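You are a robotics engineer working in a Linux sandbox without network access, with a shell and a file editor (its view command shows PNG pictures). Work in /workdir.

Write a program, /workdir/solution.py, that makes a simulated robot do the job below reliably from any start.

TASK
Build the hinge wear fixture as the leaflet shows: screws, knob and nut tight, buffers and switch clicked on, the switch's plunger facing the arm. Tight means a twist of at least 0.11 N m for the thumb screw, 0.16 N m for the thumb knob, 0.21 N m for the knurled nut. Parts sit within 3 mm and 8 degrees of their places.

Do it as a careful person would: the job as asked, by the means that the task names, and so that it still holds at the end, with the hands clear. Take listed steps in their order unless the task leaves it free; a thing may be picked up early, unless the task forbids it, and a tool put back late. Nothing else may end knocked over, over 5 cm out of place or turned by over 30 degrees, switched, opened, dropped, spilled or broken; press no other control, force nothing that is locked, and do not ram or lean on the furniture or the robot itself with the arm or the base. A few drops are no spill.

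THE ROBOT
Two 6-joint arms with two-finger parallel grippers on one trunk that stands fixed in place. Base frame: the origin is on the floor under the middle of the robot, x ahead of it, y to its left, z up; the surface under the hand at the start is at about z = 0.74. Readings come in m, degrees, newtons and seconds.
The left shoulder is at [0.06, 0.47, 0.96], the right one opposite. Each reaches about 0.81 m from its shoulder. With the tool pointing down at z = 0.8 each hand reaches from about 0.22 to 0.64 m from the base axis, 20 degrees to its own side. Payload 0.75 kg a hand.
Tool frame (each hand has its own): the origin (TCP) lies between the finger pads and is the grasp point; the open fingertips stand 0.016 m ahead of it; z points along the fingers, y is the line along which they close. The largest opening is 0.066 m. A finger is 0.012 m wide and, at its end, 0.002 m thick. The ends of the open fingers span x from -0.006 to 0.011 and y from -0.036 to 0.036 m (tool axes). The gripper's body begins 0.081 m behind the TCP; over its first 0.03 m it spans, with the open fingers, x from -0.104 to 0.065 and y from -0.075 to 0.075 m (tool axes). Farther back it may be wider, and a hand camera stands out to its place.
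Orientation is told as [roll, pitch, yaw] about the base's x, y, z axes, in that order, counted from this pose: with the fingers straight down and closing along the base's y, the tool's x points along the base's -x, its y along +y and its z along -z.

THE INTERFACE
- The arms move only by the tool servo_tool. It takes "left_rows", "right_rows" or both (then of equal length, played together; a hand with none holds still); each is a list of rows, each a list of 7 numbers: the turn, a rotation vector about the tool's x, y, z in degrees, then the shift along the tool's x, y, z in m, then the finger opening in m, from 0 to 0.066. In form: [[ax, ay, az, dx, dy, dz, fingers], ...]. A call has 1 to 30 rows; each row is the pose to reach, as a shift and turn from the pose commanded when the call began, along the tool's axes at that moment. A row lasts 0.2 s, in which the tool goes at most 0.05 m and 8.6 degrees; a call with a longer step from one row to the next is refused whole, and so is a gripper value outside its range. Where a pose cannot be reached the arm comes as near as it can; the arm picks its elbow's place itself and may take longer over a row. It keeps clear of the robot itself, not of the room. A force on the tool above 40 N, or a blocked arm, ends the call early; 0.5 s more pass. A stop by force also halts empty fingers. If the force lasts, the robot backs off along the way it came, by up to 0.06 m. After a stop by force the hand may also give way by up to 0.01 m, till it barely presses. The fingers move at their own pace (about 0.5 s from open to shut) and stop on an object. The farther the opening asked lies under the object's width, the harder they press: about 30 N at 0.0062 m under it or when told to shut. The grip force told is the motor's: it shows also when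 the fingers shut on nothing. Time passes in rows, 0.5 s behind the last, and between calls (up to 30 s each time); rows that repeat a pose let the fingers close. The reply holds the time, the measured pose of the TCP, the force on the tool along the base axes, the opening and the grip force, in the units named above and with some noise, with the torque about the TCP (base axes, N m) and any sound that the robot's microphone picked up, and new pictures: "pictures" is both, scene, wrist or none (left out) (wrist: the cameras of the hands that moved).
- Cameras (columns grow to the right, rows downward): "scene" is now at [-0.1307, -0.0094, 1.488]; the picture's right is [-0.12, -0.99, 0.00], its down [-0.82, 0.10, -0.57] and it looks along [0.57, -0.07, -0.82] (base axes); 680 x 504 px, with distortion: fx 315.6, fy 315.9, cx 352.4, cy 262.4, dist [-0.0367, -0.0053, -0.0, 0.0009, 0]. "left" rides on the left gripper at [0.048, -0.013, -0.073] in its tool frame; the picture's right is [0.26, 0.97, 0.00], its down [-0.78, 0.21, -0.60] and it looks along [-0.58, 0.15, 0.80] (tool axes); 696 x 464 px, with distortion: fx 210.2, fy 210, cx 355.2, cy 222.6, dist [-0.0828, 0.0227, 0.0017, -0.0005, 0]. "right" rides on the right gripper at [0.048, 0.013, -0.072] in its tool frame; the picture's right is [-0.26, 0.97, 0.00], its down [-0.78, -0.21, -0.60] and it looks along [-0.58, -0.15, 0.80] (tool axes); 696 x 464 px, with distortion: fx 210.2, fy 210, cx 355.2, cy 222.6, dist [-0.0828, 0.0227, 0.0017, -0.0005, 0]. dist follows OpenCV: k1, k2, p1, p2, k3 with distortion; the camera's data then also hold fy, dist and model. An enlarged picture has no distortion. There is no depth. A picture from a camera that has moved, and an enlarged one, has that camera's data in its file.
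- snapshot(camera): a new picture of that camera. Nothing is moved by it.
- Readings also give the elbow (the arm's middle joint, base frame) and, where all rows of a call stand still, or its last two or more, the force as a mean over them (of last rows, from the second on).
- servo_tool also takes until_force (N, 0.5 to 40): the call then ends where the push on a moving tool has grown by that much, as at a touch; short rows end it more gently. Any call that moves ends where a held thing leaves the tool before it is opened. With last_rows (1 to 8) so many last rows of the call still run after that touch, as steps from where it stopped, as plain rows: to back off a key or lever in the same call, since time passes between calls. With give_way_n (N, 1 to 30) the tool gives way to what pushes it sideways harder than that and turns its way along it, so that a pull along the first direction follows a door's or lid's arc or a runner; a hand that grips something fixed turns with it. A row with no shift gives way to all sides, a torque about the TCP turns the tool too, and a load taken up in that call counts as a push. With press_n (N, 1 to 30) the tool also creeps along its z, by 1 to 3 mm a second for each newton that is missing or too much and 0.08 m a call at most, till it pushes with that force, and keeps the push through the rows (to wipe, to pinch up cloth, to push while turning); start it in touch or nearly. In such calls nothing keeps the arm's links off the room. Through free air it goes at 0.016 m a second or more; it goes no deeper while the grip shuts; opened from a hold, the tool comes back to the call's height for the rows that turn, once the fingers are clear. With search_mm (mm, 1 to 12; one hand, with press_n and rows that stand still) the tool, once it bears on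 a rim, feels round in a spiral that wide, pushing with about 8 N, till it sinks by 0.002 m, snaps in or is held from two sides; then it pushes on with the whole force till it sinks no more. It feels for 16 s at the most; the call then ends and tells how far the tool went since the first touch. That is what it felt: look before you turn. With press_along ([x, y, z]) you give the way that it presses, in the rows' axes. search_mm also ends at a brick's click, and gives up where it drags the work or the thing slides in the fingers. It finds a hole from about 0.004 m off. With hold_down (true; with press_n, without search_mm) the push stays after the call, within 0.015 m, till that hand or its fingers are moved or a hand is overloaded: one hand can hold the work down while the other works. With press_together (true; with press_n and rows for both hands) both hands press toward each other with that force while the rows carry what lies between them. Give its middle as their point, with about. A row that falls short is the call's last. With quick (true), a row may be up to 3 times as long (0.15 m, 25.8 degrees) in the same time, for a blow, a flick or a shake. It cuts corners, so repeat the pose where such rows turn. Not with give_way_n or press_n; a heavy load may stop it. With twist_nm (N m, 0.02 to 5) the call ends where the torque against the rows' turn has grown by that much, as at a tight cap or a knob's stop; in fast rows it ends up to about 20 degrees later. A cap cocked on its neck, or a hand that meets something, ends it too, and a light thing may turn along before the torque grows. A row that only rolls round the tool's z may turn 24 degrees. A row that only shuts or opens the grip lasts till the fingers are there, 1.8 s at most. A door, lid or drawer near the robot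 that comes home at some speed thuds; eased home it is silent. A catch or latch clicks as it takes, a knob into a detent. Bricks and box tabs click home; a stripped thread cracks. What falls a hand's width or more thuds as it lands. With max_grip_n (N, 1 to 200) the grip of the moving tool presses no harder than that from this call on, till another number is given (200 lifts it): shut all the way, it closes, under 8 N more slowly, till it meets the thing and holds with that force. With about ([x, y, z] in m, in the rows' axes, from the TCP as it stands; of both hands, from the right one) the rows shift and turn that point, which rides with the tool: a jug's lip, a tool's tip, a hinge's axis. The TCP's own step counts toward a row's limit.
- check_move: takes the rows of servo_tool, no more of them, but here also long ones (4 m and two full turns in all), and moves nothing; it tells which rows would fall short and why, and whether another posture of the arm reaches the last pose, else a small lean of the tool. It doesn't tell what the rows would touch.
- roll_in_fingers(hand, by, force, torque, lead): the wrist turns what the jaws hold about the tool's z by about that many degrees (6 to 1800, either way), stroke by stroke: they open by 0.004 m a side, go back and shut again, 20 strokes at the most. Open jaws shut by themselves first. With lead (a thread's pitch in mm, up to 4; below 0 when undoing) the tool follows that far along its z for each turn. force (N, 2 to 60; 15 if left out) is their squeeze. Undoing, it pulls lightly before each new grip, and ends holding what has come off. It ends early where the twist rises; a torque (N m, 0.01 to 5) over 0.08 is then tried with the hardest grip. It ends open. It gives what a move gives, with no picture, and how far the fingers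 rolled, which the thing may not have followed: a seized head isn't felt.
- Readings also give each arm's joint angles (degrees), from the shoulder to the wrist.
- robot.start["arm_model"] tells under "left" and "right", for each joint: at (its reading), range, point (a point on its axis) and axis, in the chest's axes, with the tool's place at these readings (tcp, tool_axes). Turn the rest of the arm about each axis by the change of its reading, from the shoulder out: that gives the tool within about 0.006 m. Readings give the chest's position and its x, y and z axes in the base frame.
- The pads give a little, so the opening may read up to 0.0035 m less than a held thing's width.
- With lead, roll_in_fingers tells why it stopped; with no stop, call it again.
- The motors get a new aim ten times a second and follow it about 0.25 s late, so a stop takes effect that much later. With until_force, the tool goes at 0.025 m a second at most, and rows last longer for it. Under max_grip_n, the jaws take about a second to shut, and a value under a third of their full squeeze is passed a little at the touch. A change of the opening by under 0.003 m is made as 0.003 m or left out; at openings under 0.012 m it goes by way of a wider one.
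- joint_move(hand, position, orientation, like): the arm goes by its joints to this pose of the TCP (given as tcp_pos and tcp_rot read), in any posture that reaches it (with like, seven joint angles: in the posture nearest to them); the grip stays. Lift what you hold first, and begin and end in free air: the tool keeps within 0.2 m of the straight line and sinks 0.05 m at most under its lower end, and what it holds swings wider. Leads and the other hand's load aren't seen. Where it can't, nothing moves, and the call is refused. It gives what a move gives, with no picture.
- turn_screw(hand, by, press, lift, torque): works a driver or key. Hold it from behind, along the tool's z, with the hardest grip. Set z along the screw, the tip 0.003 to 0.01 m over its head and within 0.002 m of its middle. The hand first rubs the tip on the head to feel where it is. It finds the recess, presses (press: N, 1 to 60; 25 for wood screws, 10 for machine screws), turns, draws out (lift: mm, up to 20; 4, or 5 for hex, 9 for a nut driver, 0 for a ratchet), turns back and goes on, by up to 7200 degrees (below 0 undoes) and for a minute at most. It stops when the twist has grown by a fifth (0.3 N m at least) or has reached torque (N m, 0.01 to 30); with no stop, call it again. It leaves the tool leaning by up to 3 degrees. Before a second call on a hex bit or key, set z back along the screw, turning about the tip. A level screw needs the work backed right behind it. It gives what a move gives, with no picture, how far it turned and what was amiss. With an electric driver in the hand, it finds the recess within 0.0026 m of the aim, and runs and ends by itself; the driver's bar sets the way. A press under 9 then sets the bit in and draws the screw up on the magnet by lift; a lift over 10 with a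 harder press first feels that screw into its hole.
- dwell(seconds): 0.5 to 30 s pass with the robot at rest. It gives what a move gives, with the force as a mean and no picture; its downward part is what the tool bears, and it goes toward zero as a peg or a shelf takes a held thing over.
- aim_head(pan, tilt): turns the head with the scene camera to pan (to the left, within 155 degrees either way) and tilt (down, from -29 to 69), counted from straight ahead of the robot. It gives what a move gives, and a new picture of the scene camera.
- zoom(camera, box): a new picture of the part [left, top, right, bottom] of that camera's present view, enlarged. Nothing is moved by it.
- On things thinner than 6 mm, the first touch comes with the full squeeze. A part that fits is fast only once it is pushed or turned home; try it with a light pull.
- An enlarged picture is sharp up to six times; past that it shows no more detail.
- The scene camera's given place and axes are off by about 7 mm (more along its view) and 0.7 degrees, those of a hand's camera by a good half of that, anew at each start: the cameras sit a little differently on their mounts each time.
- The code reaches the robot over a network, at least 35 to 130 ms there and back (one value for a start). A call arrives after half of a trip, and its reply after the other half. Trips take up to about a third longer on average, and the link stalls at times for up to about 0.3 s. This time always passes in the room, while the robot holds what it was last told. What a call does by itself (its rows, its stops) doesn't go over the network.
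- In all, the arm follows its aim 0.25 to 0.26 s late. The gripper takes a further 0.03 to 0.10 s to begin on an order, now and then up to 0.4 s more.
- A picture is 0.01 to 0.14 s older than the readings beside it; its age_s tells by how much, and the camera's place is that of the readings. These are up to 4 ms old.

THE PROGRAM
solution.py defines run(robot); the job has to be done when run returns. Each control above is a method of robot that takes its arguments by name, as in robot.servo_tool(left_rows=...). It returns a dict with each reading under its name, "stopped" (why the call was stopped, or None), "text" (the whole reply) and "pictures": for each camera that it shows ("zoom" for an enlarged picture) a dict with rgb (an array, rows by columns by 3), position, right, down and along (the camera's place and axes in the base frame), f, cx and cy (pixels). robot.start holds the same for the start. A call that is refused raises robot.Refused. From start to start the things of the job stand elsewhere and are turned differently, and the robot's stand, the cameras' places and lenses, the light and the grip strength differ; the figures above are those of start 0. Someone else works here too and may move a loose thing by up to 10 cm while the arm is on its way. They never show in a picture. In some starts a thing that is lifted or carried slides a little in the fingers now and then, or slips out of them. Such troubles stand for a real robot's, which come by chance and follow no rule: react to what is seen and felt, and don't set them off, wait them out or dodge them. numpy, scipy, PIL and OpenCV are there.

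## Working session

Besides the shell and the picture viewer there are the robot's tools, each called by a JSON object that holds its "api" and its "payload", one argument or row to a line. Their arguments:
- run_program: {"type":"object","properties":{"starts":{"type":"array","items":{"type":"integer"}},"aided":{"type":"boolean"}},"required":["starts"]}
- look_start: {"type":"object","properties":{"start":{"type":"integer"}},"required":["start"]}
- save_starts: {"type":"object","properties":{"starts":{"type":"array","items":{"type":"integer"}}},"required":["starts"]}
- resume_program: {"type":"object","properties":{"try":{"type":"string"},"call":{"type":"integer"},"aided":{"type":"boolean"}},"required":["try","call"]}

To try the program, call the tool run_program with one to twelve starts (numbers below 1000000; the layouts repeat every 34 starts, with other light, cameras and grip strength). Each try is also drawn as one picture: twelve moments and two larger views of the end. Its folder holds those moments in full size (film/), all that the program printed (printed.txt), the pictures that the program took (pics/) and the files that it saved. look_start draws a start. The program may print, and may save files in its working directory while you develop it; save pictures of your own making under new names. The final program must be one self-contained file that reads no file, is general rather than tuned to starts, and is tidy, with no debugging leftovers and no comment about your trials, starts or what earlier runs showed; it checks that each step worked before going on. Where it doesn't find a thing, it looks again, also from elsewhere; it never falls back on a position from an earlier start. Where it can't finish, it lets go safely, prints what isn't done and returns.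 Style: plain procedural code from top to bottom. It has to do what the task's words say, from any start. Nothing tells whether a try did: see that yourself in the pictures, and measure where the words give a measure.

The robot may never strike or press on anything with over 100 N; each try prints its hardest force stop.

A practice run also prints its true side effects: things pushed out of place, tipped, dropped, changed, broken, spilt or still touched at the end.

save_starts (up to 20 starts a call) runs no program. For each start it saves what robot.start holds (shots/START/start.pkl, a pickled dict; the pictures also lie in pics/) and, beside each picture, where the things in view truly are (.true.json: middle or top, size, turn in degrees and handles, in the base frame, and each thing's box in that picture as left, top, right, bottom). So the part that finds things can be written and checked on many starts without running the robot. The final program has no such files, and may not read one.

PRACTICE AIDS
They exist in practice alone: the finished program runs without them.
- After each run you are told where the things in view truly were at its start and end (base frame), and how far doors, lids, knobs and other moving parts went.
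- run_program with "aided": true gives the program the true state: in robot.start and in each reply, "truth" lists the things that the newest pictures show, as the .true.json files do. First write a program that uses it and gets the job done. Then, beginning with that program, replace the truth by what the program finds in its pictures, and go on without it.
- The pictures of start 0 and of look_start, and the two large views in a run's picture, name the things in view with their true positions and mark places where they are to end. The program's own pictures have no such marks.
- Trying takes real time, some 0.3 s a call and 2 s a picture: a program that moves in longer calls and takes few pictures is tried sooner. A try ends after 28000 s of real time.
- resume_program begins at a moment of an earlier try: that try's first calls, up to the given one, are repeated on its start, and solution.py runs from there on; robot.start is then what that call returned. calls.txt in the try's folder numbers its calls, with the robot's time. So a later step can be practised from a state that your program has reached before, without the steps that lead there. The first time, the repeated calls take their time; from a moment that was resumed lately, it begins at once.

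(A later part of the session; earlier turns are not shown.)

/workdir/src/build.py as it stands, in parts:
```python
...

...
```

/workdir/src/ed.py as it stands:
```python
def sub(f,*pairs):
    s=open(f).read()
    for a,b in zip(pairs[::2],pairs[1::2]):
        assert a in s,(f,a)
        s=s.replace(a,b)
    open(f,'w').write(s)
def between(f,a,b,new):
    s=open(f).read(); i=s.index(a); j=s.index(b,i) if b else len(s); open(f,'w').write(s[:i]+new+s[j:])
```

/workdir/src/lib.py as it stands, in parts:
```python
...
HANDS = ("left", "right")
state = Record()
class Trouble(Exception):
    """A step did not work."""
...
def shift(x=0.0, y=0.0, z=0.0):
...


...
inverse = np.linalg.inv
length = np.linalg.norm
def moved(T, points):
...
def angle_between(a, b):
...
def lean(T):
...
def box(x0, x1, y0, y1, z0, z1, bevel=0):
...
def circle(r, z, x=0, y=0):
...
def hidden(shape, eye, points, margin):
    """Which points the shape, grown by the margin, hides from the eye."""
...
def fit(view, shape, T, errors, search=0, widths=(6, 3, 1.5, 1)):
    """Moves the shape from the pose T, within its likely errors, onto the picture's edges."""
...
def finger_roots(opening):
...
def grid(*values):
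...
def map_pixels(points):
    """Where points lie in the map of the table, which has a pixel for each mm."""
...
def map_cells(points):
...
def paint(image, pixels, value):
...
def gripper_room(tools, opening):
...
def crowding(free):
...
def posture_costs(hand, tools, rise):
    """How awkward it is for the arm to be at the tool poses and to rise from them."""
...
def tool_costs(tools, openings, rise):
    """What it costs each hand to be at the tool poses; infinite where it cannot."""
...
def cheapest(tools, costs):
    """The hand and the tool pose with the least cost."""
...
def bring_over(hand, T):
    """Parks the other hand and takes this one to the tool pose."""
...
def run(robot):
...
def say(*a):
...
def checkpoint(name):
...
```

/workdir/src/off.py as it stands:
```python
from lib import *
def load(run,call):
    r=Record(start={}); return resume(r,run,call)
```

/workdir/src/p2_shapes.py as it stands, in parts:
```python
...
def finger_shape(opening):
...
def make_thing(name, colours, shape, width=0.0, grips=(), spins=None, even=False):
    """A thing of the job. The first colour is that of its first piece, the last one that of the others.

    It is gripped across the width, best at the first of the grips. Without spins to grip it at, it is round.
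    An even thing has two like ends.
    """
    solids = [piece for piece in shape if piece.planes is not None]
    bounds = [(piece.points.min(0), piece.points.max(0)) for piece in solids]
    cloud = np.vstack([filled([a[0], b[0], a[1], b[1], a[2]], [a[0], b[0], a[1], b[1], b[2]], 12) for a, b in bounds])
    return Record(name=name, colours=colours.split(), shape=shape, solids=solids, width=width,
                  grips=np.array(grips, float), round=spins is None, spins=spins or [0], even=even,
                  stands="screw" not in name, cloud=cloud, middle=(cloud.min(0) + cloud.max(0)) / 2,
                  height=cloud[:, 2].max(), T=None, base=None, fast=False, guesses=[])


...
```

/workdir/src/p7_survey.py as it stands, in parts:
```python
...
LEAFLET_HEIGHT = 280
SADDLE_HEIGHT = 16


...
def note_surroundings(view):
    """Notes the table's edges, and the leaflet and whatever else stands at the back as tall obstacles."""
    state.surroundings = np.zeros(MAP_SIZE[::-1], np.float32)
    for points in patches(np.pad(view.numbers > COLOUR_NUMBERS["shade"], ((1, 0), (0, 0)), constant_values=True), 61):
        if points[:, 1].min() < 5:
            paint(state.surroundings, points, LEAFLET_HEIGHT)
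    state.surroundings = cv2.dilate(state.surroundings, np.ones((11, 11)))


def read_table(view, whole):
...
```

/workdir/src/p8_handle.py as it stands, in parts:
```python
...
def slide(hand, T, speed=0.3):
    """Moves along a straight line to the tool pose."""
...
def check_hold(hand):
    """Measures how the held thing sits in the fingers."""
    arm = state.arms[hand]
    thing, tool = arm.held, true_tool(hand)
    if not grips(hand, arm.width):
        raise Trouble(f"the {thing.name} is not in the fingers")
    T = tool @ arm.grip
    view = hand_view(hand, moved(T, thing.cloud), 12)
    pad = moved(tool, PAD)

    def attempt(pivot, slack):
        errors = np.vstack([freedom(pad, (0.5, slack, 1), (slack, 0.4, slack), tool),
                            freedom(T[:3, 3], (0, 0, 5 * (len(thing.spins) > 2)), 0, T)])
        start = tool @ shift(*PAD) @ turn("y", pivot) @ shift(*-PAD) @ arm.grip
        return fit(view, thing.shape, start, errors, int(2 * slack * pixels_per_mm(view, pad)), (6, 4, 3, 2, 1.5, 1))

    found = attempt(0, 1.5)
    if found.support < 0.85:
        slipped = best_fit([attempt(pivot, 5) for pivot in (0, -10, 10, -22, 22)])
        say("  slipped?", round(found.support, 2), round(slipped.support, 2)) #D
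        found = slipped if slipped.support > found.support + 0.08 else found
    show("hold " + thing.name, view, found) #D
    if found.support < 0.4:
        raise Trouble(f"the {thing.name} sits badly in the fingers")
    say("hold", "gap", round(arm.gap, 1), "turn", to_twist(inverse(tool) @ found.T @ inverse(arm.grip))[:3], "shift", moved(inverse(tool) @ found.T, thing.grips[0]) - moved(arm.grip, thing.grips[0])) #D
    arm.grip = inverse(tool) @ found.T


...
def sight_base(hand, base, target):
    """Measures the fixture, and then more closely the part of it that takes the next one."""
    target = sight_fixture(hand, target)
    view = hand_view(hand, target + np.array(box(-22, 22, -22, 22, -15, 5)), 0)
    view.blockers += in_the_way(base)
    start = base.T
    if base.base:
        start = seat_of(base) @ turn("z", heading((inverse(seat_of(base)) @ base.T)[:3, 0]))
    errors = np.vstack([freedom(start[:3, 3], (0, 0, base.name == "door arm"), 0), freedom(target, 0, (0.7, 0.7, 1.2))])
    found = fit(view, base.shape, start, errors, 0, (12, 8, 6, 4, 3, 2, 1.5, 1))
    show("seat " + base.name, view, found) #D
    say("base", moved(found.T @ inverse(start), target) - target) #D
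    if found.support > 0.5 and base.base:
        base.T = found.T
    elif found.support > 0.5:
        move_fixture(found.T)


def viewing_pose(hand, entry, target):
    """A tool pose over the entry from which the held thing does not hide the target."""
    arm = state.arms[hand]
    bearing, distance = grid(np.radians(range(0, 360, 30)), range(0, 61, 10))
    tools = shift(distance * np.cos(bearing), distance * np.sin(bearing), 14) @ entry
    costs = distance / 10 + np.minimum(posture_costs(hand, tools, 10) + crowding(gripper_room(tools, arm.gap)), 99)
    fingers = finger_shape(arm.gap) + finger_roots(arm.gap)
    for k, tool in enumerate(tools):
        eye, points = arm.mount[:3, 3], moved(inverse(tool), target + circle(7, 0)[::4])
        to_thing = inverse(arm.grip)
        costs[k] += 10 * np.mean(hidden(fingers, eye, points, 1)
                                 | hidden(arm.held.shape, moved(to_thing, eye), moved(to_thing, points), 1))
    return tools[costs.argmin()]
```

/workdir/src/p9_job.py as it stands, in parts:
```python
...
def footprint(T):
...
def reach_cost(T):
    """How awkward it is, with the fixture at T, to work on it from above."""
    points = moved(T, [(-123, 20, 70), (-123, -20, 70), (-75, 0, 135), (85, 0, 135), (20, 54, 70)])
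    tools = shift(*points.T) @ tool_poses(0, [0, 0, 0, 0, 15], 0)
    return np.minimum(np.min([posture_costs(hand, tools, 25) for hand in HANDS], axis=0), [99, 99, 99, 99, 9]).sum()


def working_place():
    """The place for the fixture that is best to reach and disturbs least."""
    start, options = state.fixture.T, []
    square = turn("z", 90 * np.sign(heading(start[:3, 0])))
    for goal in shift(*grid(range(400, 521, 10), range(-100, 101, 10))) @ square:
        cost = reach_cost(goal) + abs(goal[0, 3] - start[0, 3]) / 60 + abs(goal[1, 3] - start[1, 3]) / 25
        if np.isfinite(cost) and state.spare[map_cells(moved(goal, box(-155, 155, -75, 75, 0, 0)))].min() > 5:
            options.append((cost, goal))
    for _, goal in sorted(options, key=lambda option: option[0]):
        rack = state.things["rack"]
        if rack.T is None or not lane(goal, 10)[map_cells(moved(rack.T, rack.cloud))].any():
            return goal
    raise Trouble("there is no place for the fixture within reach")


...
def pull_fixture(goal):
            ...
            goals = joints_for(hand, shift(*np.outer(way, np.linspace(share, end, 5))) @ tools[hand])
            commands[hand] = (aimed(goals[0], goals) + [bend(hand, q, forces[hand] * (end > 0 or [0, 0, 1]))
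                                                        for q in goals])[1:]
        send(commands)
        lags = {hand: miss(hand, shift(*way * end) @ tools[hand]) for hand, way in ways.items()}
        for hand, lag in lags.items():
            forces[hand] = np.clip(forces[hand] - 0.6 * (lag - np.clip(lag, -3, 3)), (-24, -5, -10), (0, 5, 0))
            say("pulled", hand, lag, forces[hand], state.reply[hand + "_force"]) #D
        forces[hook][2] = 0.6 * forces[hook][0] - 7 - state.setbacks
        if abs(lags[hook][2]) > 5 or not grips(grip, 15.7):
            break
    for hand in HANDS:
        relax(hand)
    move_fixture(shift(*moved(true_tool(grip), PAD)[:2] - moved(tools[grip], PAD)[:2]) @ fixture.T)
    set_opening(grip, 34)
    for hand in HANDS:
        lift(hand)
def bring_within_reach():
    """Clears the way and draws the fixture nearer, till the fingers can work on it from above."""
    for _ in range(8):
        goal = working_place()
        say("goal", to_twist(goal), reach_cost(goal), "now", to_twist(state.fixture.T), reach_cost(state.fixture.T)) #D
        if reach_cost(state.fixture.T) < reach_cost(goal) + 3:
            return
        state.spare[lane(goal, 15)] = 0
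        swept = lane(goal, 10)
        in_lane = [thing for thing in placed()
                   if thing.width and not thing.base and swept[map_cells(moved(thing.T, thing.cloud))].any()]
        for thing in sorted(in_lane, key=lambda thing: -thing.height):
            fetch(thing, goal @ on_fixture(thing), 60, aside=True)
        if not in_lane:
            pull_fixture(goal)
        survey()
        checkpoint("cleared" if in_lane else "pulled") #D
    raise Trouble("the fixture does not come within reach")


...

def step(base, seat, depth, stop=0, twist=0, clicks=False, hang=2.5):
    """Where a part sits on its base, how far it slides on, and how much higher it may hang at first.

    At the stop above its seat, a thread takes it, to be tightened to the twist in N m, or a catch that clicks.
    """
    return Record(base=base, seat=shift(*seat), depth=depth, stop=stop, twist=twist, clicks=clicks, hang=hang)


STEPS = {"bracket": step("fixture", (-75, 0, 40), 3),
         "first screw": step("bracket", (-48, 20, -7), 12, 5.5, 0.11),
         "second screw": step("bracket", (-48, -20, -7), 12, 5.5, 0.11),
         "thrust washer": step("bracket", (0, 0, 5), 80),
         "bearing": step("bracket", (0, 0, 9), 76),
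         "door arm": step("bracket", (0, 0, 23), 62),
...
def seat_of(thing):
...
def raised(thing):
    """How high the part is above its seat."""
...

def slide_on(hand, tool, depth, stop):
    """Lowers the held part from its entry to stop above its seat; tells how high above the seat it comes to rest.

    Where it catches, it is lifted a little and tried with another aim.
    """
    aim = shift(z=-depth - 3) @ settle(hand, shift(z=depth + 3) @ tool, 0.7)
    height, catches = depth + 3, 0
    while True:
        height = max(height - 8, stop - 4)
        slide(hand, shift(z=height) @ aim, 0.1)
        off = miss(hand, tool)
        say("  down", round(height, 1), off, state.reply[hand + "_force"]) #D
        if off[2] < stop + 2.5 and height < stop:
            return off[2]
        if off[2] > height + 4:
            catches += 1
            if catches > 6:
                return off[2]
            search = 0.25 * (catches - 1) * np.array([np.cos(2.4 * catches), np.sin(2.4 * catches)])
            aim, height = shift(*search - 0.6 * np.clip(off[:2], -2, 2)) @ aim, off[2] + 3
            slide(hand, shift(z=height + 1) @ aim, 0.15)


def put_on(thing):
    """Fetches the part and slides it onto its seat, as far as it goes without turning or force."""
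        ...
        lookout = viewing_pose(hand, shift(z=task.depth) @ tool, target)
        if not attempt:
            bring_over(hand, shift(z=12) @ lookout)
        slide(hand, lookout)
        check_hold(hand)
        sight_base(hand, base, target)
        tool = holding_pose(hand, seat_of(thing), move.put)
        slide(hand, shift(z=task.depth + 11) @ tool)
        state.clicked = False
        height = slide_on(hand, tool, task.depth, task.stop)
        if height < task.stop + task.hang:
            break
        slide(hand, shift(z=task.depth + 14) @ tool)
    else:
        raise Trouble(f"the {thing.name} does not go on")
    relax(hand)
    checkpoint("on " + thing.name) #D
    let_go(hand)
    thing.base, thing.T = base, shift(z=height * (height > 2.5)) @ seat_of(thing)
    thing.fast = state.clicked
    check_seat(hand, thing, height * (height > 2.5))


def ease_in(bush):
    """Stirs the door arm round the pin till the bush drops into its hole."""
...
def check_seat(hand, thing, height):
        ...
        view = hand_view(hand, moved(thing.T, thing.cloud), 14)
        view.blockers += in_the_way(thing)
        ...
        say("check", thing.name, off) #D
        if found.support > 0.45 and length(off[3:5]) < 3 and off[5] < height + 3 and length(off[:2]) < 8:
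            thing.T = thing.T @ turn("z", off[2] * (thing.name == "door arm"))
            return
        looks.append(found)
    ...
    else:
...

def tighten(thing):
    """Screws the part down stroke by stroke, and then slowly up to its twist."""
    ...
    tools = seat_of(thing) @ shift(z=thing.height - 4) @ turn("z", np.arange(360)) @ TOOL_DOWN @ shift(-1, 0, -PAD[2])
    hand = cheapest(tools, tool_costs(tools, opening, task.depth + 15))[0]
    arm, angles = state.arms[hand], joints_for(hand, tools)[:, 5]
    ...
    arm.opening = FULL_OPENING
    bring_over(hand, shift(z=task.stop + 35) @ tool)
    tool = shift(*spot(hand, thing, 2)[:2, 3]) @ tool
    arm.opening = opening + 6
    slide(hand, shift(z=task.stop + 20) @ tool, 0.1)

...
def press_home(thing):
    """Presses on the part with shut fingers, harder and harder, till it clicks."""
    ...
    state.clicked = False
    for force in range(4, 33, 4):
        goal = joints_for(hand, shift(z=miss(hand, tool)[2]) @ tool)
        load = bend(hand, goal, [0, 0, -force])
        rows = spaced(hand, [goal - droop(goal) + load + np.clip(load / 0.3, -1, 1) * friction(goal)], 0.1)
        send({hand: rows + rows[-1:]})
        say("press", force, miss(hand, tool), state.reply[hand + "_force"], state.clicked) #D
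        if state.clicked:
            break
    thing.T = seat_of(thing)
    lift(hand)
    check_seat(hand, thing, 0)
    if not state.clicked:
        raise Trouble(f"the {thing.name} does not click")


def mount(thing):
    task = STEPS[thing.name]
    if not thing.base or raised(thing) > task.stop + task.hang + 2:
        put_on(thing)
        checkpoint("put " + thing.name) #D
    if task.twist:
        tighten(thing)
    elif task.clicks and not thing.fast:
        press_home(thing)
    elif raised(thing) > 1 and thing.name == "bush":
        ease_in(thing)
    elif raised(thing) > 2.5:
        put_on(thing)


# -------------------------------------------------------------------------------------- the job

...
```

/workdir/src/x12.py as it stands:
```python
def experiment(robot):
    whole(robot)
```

```bash
cd /workdir/src; nproc; free -g | head -2; mkdir -p ../bak; cp p*.py ../bak/; cat > /tmp/fix1.py <<'EOF'
from ed import *
sub('p7_survey.py',
'''    """Notes the table's edges, and the leaflet and whatever else stands at the back as tall obstacles."""''',
'''    """Notes the robot's deck, and the leaflet and whatever else stands at the back, as obstacles."""''',
'''    state.surroundings = cv2.dilate(state.surroundings, np.ones((11, 11)))
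''','''    state.surroundings = cv2.dilate(state.surroundings, np.ones((11, 11)))
    paint(state.surroundings, map_pixels(box(0, DECK_EDGE, -760, 760, 0, 0)), DECK_HEIGHT)
''',
'''SADDLE_HEIGHT = 16
''','''DECK_EDGE, DECK_HEIGHT = 222, 100
SADDLE_HEIGHT = 16
''')
sub('p8_handle.py',
'''    if found.support < 0.4:
        raise Trouble(f"the {thing.name} sits badly''','''    if found.support < 0.25:
        raise Trouble(f"the {thing.name} sits badly''',
'''    found = fit(view, base.shape, start, errors, 0, (12, 8, 6, 4, 3, 2, 1.5, 1))
''','''    found = fit(view, base.shape, start, errors, 0, (12, 8, 6) * bool(base.base) + (4, 3, 2, 1.5, 1))
''',
'''    say("base", moved(found.T @ inverse(start), target) - target) #D''','''    say("base", moved(found.T @ inverse(start), target) - target, "strain", round(getattr(found, "strain", 0), 1)) #D''',
'''    elif found.support > 0.5:
        move_fixture''','''    elif found.support > 0.5 and found.strain < 3.5:
        move_fixture''')
between('p8_handle.py','def viewing_pose',None,'''def viewing_pose(hand, entry, target):
    """A tool pose over the entry from which the camera looks down on the target past the held thing."""
    arm = state.arms[hand]
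    bearing, distance, height = grid(np.radians(range(0, 360, 30)), range(0, 61, 10), (14, 40, 70))
    tools = shift(distance * np.cos(bearing), distance * np.sin(bearing), height) @ entry
    costs = np.minimum(posture_costs(hand, tools, 10) + crowding(gripper_room(tools, arm.gap)), 99)
    cameras = tools @ arm.mount
    sights = target - cameras[:, :3, 3]
    costs += distance / 10 + height / 25 + np.maximum(angle_between(sights, np.array([0, 0, -1.0])) - 48, 0) / 3
    costs += np.maximum(angle_between(sights, cameras[:, :3, 2]) - 35, 0)
    fingers = finger_shape(arm.gap) + finger_roots(arm.gap)
    for k, tool in enumerate(tools):
        eye, points = arm.mount[:3, 3], moved(inverse(tool), target + circle(7, 0)[::4])
        to_thing = inverse(arm.grip)
        costs[k] += 10 * np.mean(hidden(fingers, eye, points, 1)
                                 | hidden(arm.held.shape, moved(to_thing, eye), moved(to_thing, points), 1))
    say("lookout", distance[costs.argmin()], height[costs.argmin()], "from vertical", angle_between(sights, np.array([0, 0, -1.0]))[costs.argmin()].round(), "cost", costs.min().round(1)) #D
    return tools[costs.argmin()]
''')
sub('p9_job.py',
'''(-75, 0, 135), (85, 0, 135), (20, 54, 70)])''','''(-75, 0, 130), (85, 0, 133), (20, 54, 70)])''',
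'''[posture_costs(hand, tools, 25) for hand in HANDS]''','''[posture_costs(hand, tools, 20) for hand in HANDS]''',
'''        cost = reach_cost(goal) + abs(goal[0, 3] - start[0, 3]) / 60 + abs(goal[1, 3] - start[1, 3]) / 25
        if np.isfinite(cost) and state.spare[map_cells(moved(goal, box(-155, 155, -75, 75, 0, 0)))].min() > 5:
            options.append((cost, goal))
''','''        if state.spare[map_cells(moved(goal, box(-150, 150, -70, 70, 0, 0)))].min() > 4:
            cost = np.mean([reach_cost(shift(x, y) @ goal) for x, y in ((0, 0), (4, 5), (4, -5))])
            options.append((cost + abs(goal[0, 3] - start[0, 3]) / 60 + abs(goal[1, 3] - start[1, 3]) / 25, goal))
''',
'''        forces[hook][2] = 0.6 * forces[hook][0] - 7 - state.setbacks''','''        forces[hook][2] = 0.6 * forces[hook][0] - 10 - state.setbacks''',
'''        if reach_cost(state.fixture.T) < reach_cost(goal) + 3:
            return
''','''        now, best = reach_cost(state.fixture.T), reach_cost(goal)
        if now < best + 3 or (now < 99 and length(footprint(state.fixture.T) - footprint(goal), axis=1).max() < 15):
            return
''',
'''def step(base, seat, depth, stop=0, twist=0, clicks=False, hang=2.5):
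    """Where a part sits on its base, how far it slides on, and how much higher it may hang at first.
''','''def step(base, seat, depth, stop=0, twist=0, clicks=False, hang=2.5, tilt=8):
    """Where a part sits on its base, how far it slides on, how much higher it may hang at first, how much it may tilt.
''',
'''    return Record(base=base, seat=shift(*seat), depth=depth, stop=stop, twist=twist, clicks=clicks, hang=hang)''',
'''    return Record(base=base, seat=shift(*seat), depth=depth, stop=stop, twist=twist, clicks=clicks, hang=hang,
                  tilt=tilt)''',
'''(-75, 0, 40), 3),''','''(-75, 0, 40), 3, tilt=1.7),''',
'''def slide_on(hand''','''def sits(thing, T, height):
    """Whether the part in the pose T is on its seat, or straight above it by no more than the height."""
    off = inverse(seat_of(thing)) @ T
    return length(off[:2, 3]) < 3 and off[2, 3] < height + 3 and lean(off) < STEPS[thing.name].tilt


def slide_on(hand''',
'''            if catches > 6:
                return off[2]
            search = 0.25 * (catches - 1) * np.array([np.cos(2.4 * catches), np.sin(2.4 * catches)])
''','''            if catches > 8:
                return off[2]
            radius = 1.1 * np.sqrt(catches - 1) if off[2] > depth - 2.5 else 0.25 * (catches - 1)
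            search = radius * np.array([np.cos(2.4 * catches), np.sin(2.4 * catches)])
''',
'''    thing.fast = state.clicked
''','',
'''        if found.support > 0.45 and length(off[3:5]) < 3 and off[5] < height + 3 and length(off[:2]) < 8:
''','''        if found.support > 0.45 and sits(thing, found.T, height):
''',
'''    hand = cheapest(tools, tool_costs(tools, opening, task.depth + 15))[0]''','''    hand = cheapest(tools, tool_costs(tools, opening, 20))[0]''',
'''    bring_over(hand, shift(z=task.stop + 35) @ tool)''','''    bring_over(hand, shift(z=task.stop + 28) @ tool)''',
'''    slide(hand, shift(z=task.stop + 20) @ tool, 0.1)''','''    slide(hand, shift(z=task.stop + 18) @ tool, 0.1)''',
'''    state.clicked = False
    for force in range(4, 33, 4):
''','''    for force in range(4, 33, 4):
        if state.clicked:
            break
''',
'''state.clicked) #D
        if state.clicked:
            break
''','''state.clicked) #D
''',
'''    if not state.clicked:
        raise Trouble(f"the {thing.name} does not click")''','''    if not state.clicked and state.setbacks < 3:
        raise Trouble(f"the {thing.name} does not click")''')
between('p9_job.py','def mount(thing)','# -------------------------------------------------------------------------------------- the job','''def mount(thing):
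    task = STEPS[thing.name]
    if not thing.base or not sits(thing, thing.T, task.stop + task.hang):
        put_on(thing)
        checkpoint("put " + thing.name) #D
    if task.twist:
        tighten(thing)
    elif task.clicks and not state.clicked:
        press_home(thing)
    elif raised(thing) > 1 and thing.name == "bush":
        ease_in(thing)
    elif not sits(thing, thing.T, 0):
        put_on(thing)


''')
sub('p2_shapes.py',' fast=False,','')
EOF
python /tmp/fix1.py; python build.py x12.py; cat dry.py; grep -n "fast" p*.py
```

```text
2
               total        used        free      shared  buff/cache   available
Mem:               3           0           3           0           0           3
from off import *
import lib
N=[0,1,2,3,4,5,7,8,12,13,17,18]
def dfetch(thing,seat,rise,aside=False):
    for _ in range(7):
        m=route(thing,seat,rise,aside)
        if not m.final: thing.T=m.place
        if m.final or aside: return m
    raise Trouble('loop')
for n in [int(a) for a in sys.argv[1:]] or N:
    load('031',114); t0=time.time()
    for a in state.arms.values(): a.errors*=0
    Ts,state.spare,state.surroundings=pickle.load(open(f'/workdir/dev/lay{n}.pkl','rb')); spare=state.spare.copy()
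    for k,t in state.things.items(): t.T,t.base=Ts[k],None
    TEXT.clear()
    try:
        goal=working_place(); F=state.fixture
        print(n,'from',to_twist(F.T)[2:5].round(),round(reach_cost(F.T),1),'to',to_twist(goal)[2:5].round(),round(reach_cost(goal),1))
        if reach_cost(F.T)>=reach_cost(goal)+3:
            state.spare[lane(goal,15)]=0; swept=lane(goal,10)
            for t in sorted([t for t in placed() if t.width and swept[map_cells(moved(t.T,t.cloud))].any()],key=lambda t:-t.height):
                dfetch(t,goal@on_fixture(t),60,True)
            map_room()
            near=-np.sign(F.T[0,1]); hook,grip=HANDS if near<0 else HANDS[::-1]
            for hand,point in ((grip,(128.1,near*50,44)),(hook,(-103,near*20,39.5))):
                t=pulling_tool(hand,moved(F.T,point),(moved(goal,point)-moved(F.T,point))*[1,1,0],hand==hook); say('route pull',hand,(180-lean(t)).round(),heading(t[:3,2]).round())
            move_fixture(goal); state.spare=spare
        for name,task in STEPS.items():
            t=state.things[name]
            dfetch(t,shift(z=max(task.stop,3))@seat_of(t),task.depth+20-task.stop)
            t.base=state.things[task.base]; t.T=seat_of(t)
    except Trouble as e: say('route TROUBLE',e)
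    import re
    out=[]
    first_pull=min([i for i,l in enumerate(TEXT) if 'pull' in l]+[99])
    for n2,l in enumerate(TEXT):
        l=l.split('route ')[1]; l=re.sub(r'grip \[.*?\] costs','',l); l=re.sub(r'\s+',' ',l).replace('tilt ','').replace('.0 ',' ')
        nums=[float(x) for x in re.findall(r'[\d.]+',l.split('[')[-1])] if 'pull' not in l and 'TROUBLE' not in l else [9]
        if ('final' not in l and not (n2<first_pull)) or max(nums)>4: out.append(l)
    print('   ',' | '.join(out),round(time.time()-t0),flush=True)
p2_shapes.py:42:                  height=cloud[:, 2].max(), T=None, base=None, fast=False, guesses=[])
p9_job.py:217:    thing.fast = state.clicked
p9_job.py:372:    elif task.clicks and not thing.fast:Traceback (most recent call last):
  File "/tmp/fix1.py", line 1, in <module>
    from ed import *
ModuleNotFoundError: No module named 'ed'
```

```bash
cd /workdir/src; export PYTHONPATH=/workdir/src; python /tmp/fix1.py; python - <<'EOF'
from ed import *
sub('p9_job.py','hang=2.5, tilt','hang=0, tilt','hang=13','hang=10.5','if height < task.stop + task.hang:','if height < task.stop + task.hang + 2.5:',
'''    elif not sits(thing, thing.T, 0):
        put_on(thing)
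''','')
EOF
python build.py x12.py; grep -n "fast" p*.py; time python dry.py 2>&1 | tail -40
```

```text
Traceback (most recent call last):
  File "/workdir/src/dry.py", line 1, in <module>
    from off import *
  File "/workdir/src/off.py", line 1, in <module>
    from lib import *
  File "/workdir/src/lib.py", line 9, in <module>
    import cv2
ModuleNotFoundError: No module named 'cv2'
real	0m0.077s
user	0m0.068s
sys	0m0.008s
```

```bash
cd /workdir/src; echo $PYTHONPATH; time python dry.py 2>&1 | tail -40
```

```text
0 from [-90. 505.  -0.] 207.0 to [-90. 420.   0.] 0.0
    door arm right [ 662.5 -413.61 0. ] 10 10 [0.06 0.06 8.01] | second buffer right [ 360. -300. 0.] 0 0 [0. 0. 6.46] | pull right 0 -90.0 | pull left 0 -90.0 | bracket left [638. 280. 0.] 30 30 [0.56 0.56 6.31] 8
1 from [-87. 626.  77.] 405.0 to [-90. 400.  70.] 0.0
    door arm left [765. 400. 0.] 10 10 [0.2 0.2 7.8] | sleeve left [500. 260. 0.] 0 0 [0. 0. 6.38] | knob left [560. 280. 0.] 0 0 [0.01 0. 6.67] | nut left [400. 260. 0.] 10 10 [0.06 0.06 7.42] | bearing left [540. 340. 0.] 0 0 [0. 0. 6.74] | silver disc right [ 400. -140. 0.] 0 0 [0. 0. 6.22] | pull right 30 75.0 | pull left 20 -90.0 | second screw left [540. 426. 9.5] 0 0 [ 0.06 0. 11.37] | switch right [ 362.5 -204.33 0. ] 15 15 [ 0.22 0.14 19.99] | switch left [540. 325. 0.] 50 50 [2.15 1.56 8.02] 11
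2 from [-95. 589.  49.] 405.0 to [-90. 420.  50.] 0.0
    door arm left [602.5 426.39 0. ] 10 10 [0.23 0.06 7.52] | first screw left [320. 254. 9.5] 10 10 [ 0.19 0.2 11.4 ] | knob left [500. 440. 0.] 10 10 [0.06 0.06 7.58] | gold disc right [ 380. -140. 0.] 0 0 [0. 0. 6.09] | pull right 20 90.0 | pull left 10 -60.0 | second screw left [400. 506. 9.5] 10 10 [ 0.1 0.07 11.08] | bush left [500. 370.7 12. ] 50 40 [ 1.75 1. 11.15] | switch right [ 322.5 -164.33 0. ] 0 0 [ 0.01 0. 16.89] | switch left [580. 195. 0.] 30 30 [0.74 0.56 8.76] 12
3 from [-90. 505. -50.] 207.1 to [-90. 410. -50.] 0.0
    door arm right [ 473.61 -362.5 0. ] 0 0 [0. 0. 7.27] | first buffer right [ 420. -400. 0.] 0 0 [0. 0. 6.89] | pull right 0 -90.0 | pull left 10 -90.0 5
4 from [ 90. 560.  63.] 396.0 to [ 90. 400.  60.] 0.0
    door arm left [597.5 406.39 0. ] 10 10 [0.1 0.06 7.24] | switch left [637.5 344.33 0. ] 10 10 [0.06 0.06 7.54] | nut left [540. 280. 0.] 15 15 [0.14 0.14 7.2 ] | gold disc right [ 480. -180. 0.] 0 0 [0. 0. 8.24] | pull left 0 -90.0 | pull right 30 90.0 | second screw left final 30 60 [0.56 4.92 0. ] | thrust washer left final 10 10 [0.06 5.78 0. ] | second buffer right [520. 0. 0.] 20 20 [0.25 0.55 8.7 ] 7
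5 from [-90. 505.  -0.] 207.0 to [-90. 420.   0.] 0.0
    door arm right [ 542.5 -373.61 0. ] 0 0 [0.05 0.03 7.16] | black disc right [ 380. -200. 0.] 0 0 [0. 0. 6.8] | pull right 0 -90.0 | pull left 0 -90.0 | first screw left [627. 312.12 9.5 ] 15 15 [ 2.34 0.14 10.95] | second screw left [533. 147.88 9.5 ] 0 0 [ 0. 0. 11.59] 7
7 from [102. 571.  50.] 396.0 to [ 90. 410.  50.] 0.0
    door arm left [693.61 477.5 0. ] 0 0 [0. 0. 7.69] | black disc right [ 360. -160. 0.] 0 0 [0. 0. 8.15] | gold disc left [320. 240. 0.] 10 10 [0.07 0.06 7.1 ] | pull left 0 -90.0 | pull right 30 75.0 | second screw left [480. 340. 28.] 10 10 [ 1.42 0.06 23.65] | second screw left [540. 14. 9.5] 50 40 [ 1.75 1.18 11.84] | thrust washer left final 15 15 [0.14 5.84 0. ] | second buffer right [540. 0. 0.] 30 30 [0.56 0.59 9. ] 10
8 from [ 93. 622.  51.] 405.0 to [ 90. 410.  50.] 0.0
    door arm left [573.61 642.5 0. ] 0 0 [0. 0. 8.12] | switch right [ 482.5 -144.33 0. ] 0 0 [0. 0. 7.4] | bearing left [620. 380. 0.] 0 0 [0. 0. 7.13] | pull left 10 -90.0 | pull right 30 60.0 | second screw left final 30 60 [0.56 4.77 0. ] | thrust washer left final 15 15 [0.14 5.84 0. ] | second buffer right [540. 0. 0.] 30 30 [0.56 0.59 8.55] 7
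12 from [ 80. 575.  71.] 396.0 to [ 90. 400.  60.] 0.0
    door arm left [685. 420. 0.] 0 0 [0. 0. 7.5] | pull left 0 -90.0 | pull right 30 90.0 | first screw left final 30 60 [10.1 3.72 0. ] | second screw left final 30 60 [1.92 7.07 0. ] | thrust washer left final 10 10 [0.06 5.78 0. ] | second buffer right [520. 0. 0.] 20 20 [0.25 0.55 8.55] 7
13 from [-90. 605. -50.] 405.0 to [-90. 450. -30.] 0.4
    door arm right [ 420. -545. 0.] 0 0 [0. 0. 7.22] | switch right [ 420. -235. 0.] 0 0 [0. 0. 6.5] | bush left [580. 220. 0.] 0 0 [0. 0. 6.68] | pull right 0 -90.0 | pull left 30 -75.0 | first screw left [580. 266. 9.5] 15 0 [ 2.14 0. 11.04] 7
17 from [-90. 505.  50.] 108.0 to [-90. 420.  50.] 0.0
    door arm left [502.5 426.39 0. ] 10 10 [0.64 0.06 7.54] | bearing left [440. 260. 0.] 0 0 [0. 0. 6.35] | pull right 0 -90.0 | pull left 0 -90.0 | second screw left [533. 247.88 9.5 ] 30 30 [ 0.56 0.56 11.23] | switch right [ 317.5 -195.67 0. ] 10 10 [ 0.51 0.06 17.67] | switch left [542.5 224.33 0. ] 40 40 [1.04 1. 8.85] 8
18 from [-78. 562.  57.] 207.0 to [-90. 420.  50.] 0.0
    door arm left [582.5 306.39 0. ] 0 0 [0. 0. 7.71] | nut right [ 420. -160. 0.] 0 0 [0. 0. 6.41] | pull right 20 90.0 | pull left 0 -90.0 | second screw left [466. 520. 9.5] 0 0 [ 4. 0. 11.03] | switch right [ 322.5 -204.33 0. ] 0 0 [ 0. 0. 17.8] | switch left [562.5 204.33 0. ] 40 40 [1.92 1. 8.84] 9
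real	1m40.461s
user	2m29.059s
sys	0m0.859s
```

```bash
cd /workdir/src; python - <<'EOF'
import subprocess, resource
for n in ('7','0'):
    subprocess.run(['python','dry.py',n],stdout=subprocess.DEVNULL)
    print(resource.getrusage(resource.RUSAGE_CHILDREN).ru_maxrss/1024,'MB')
EOF
ls -la --time-style=full-iso /workdir/runs/033_start*/ | grep -E "say.txt|printed|calls.txt|:$"; for d in /workdir/runs/033_start*; do ls -la --time-style=full-iso $d/ck_* | sort -k6,7 | head -1; done; du -sh /workdir/runs; df -h /workdir | tail -1
```

```text
293.5078125 MB
293.5078125 MB
/workdir/runs/033_start13/:
-rw-r--r--  1 agent agent    25097 1970-01-01 00:00:00.000000000 +0000 calls.txt
-rw-r--r--  1 agent agent      523 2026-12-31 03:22:31.096360915 +0000 printed.txt
-rw-r--r--  1 agent agent    64408 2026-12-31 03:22:31.178035103 +0000 say.txt
/workdir/runs/033_start2/:
-rw-r--r--  1 agent agent    7951 1970-01-01 00:00:00.000000000 +0000 calls.txt
-rw-r--r--  1 agent agent     396 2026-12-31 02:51:47.941379049 +0000 printed.txt
-rw-r--r--  1 agent agent   20058 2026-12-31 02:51:53.254816699 +0000 say.txt
/workdir/runs/033_start7/:
-rw-r--r--  1 agent agent    6798 1970-01-01 00:00:00.000000000 +0000 calls.txt
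-rw-r--r--  1 agent agent     406 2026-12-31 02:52:07.984100644 +0000 printed.txt
-rw-r--r--  1 agent agent   12855 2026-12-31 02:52:11.924499863 +0000 say.txt
/workdir/runs/033_start8/:
-rw-r--r--  1 agent agent    36053 1970-01-01 00:00:00.000000000 +0000 calls.txt
-rw-r--r--  1 agent agent      323 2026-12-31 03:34:38.950955639 +0000 printed.txt
-rw-r--r--  1 agent agent    66019 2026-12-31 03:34:43.711333092 +0000 say.txt
-rw-r--r-- 1 agent agent 584441 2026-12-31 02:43:30.008388749 +0000 /workdir/runs/033_start13/ck_69.pkl
-rw-r--r-- 1 agent agent 587807 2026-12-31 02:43:27.190826077 +0000 /workdir/runs/033_start2/ck_69.pkl
-rw-r--r-- 1 agent agent 585558 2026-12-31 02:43:20.818825808 +0000 /workdir/runs/033_start7/ck_69.pkl
-rw-r--r-- 1 agent agent 584929 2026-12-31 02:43:32.434154665 +0000 /workdir/runs/033_start8/ck_70.pkl
2.0G	/workdir/runs
/dev/vda        252G  3.8G   78G   5% /
```

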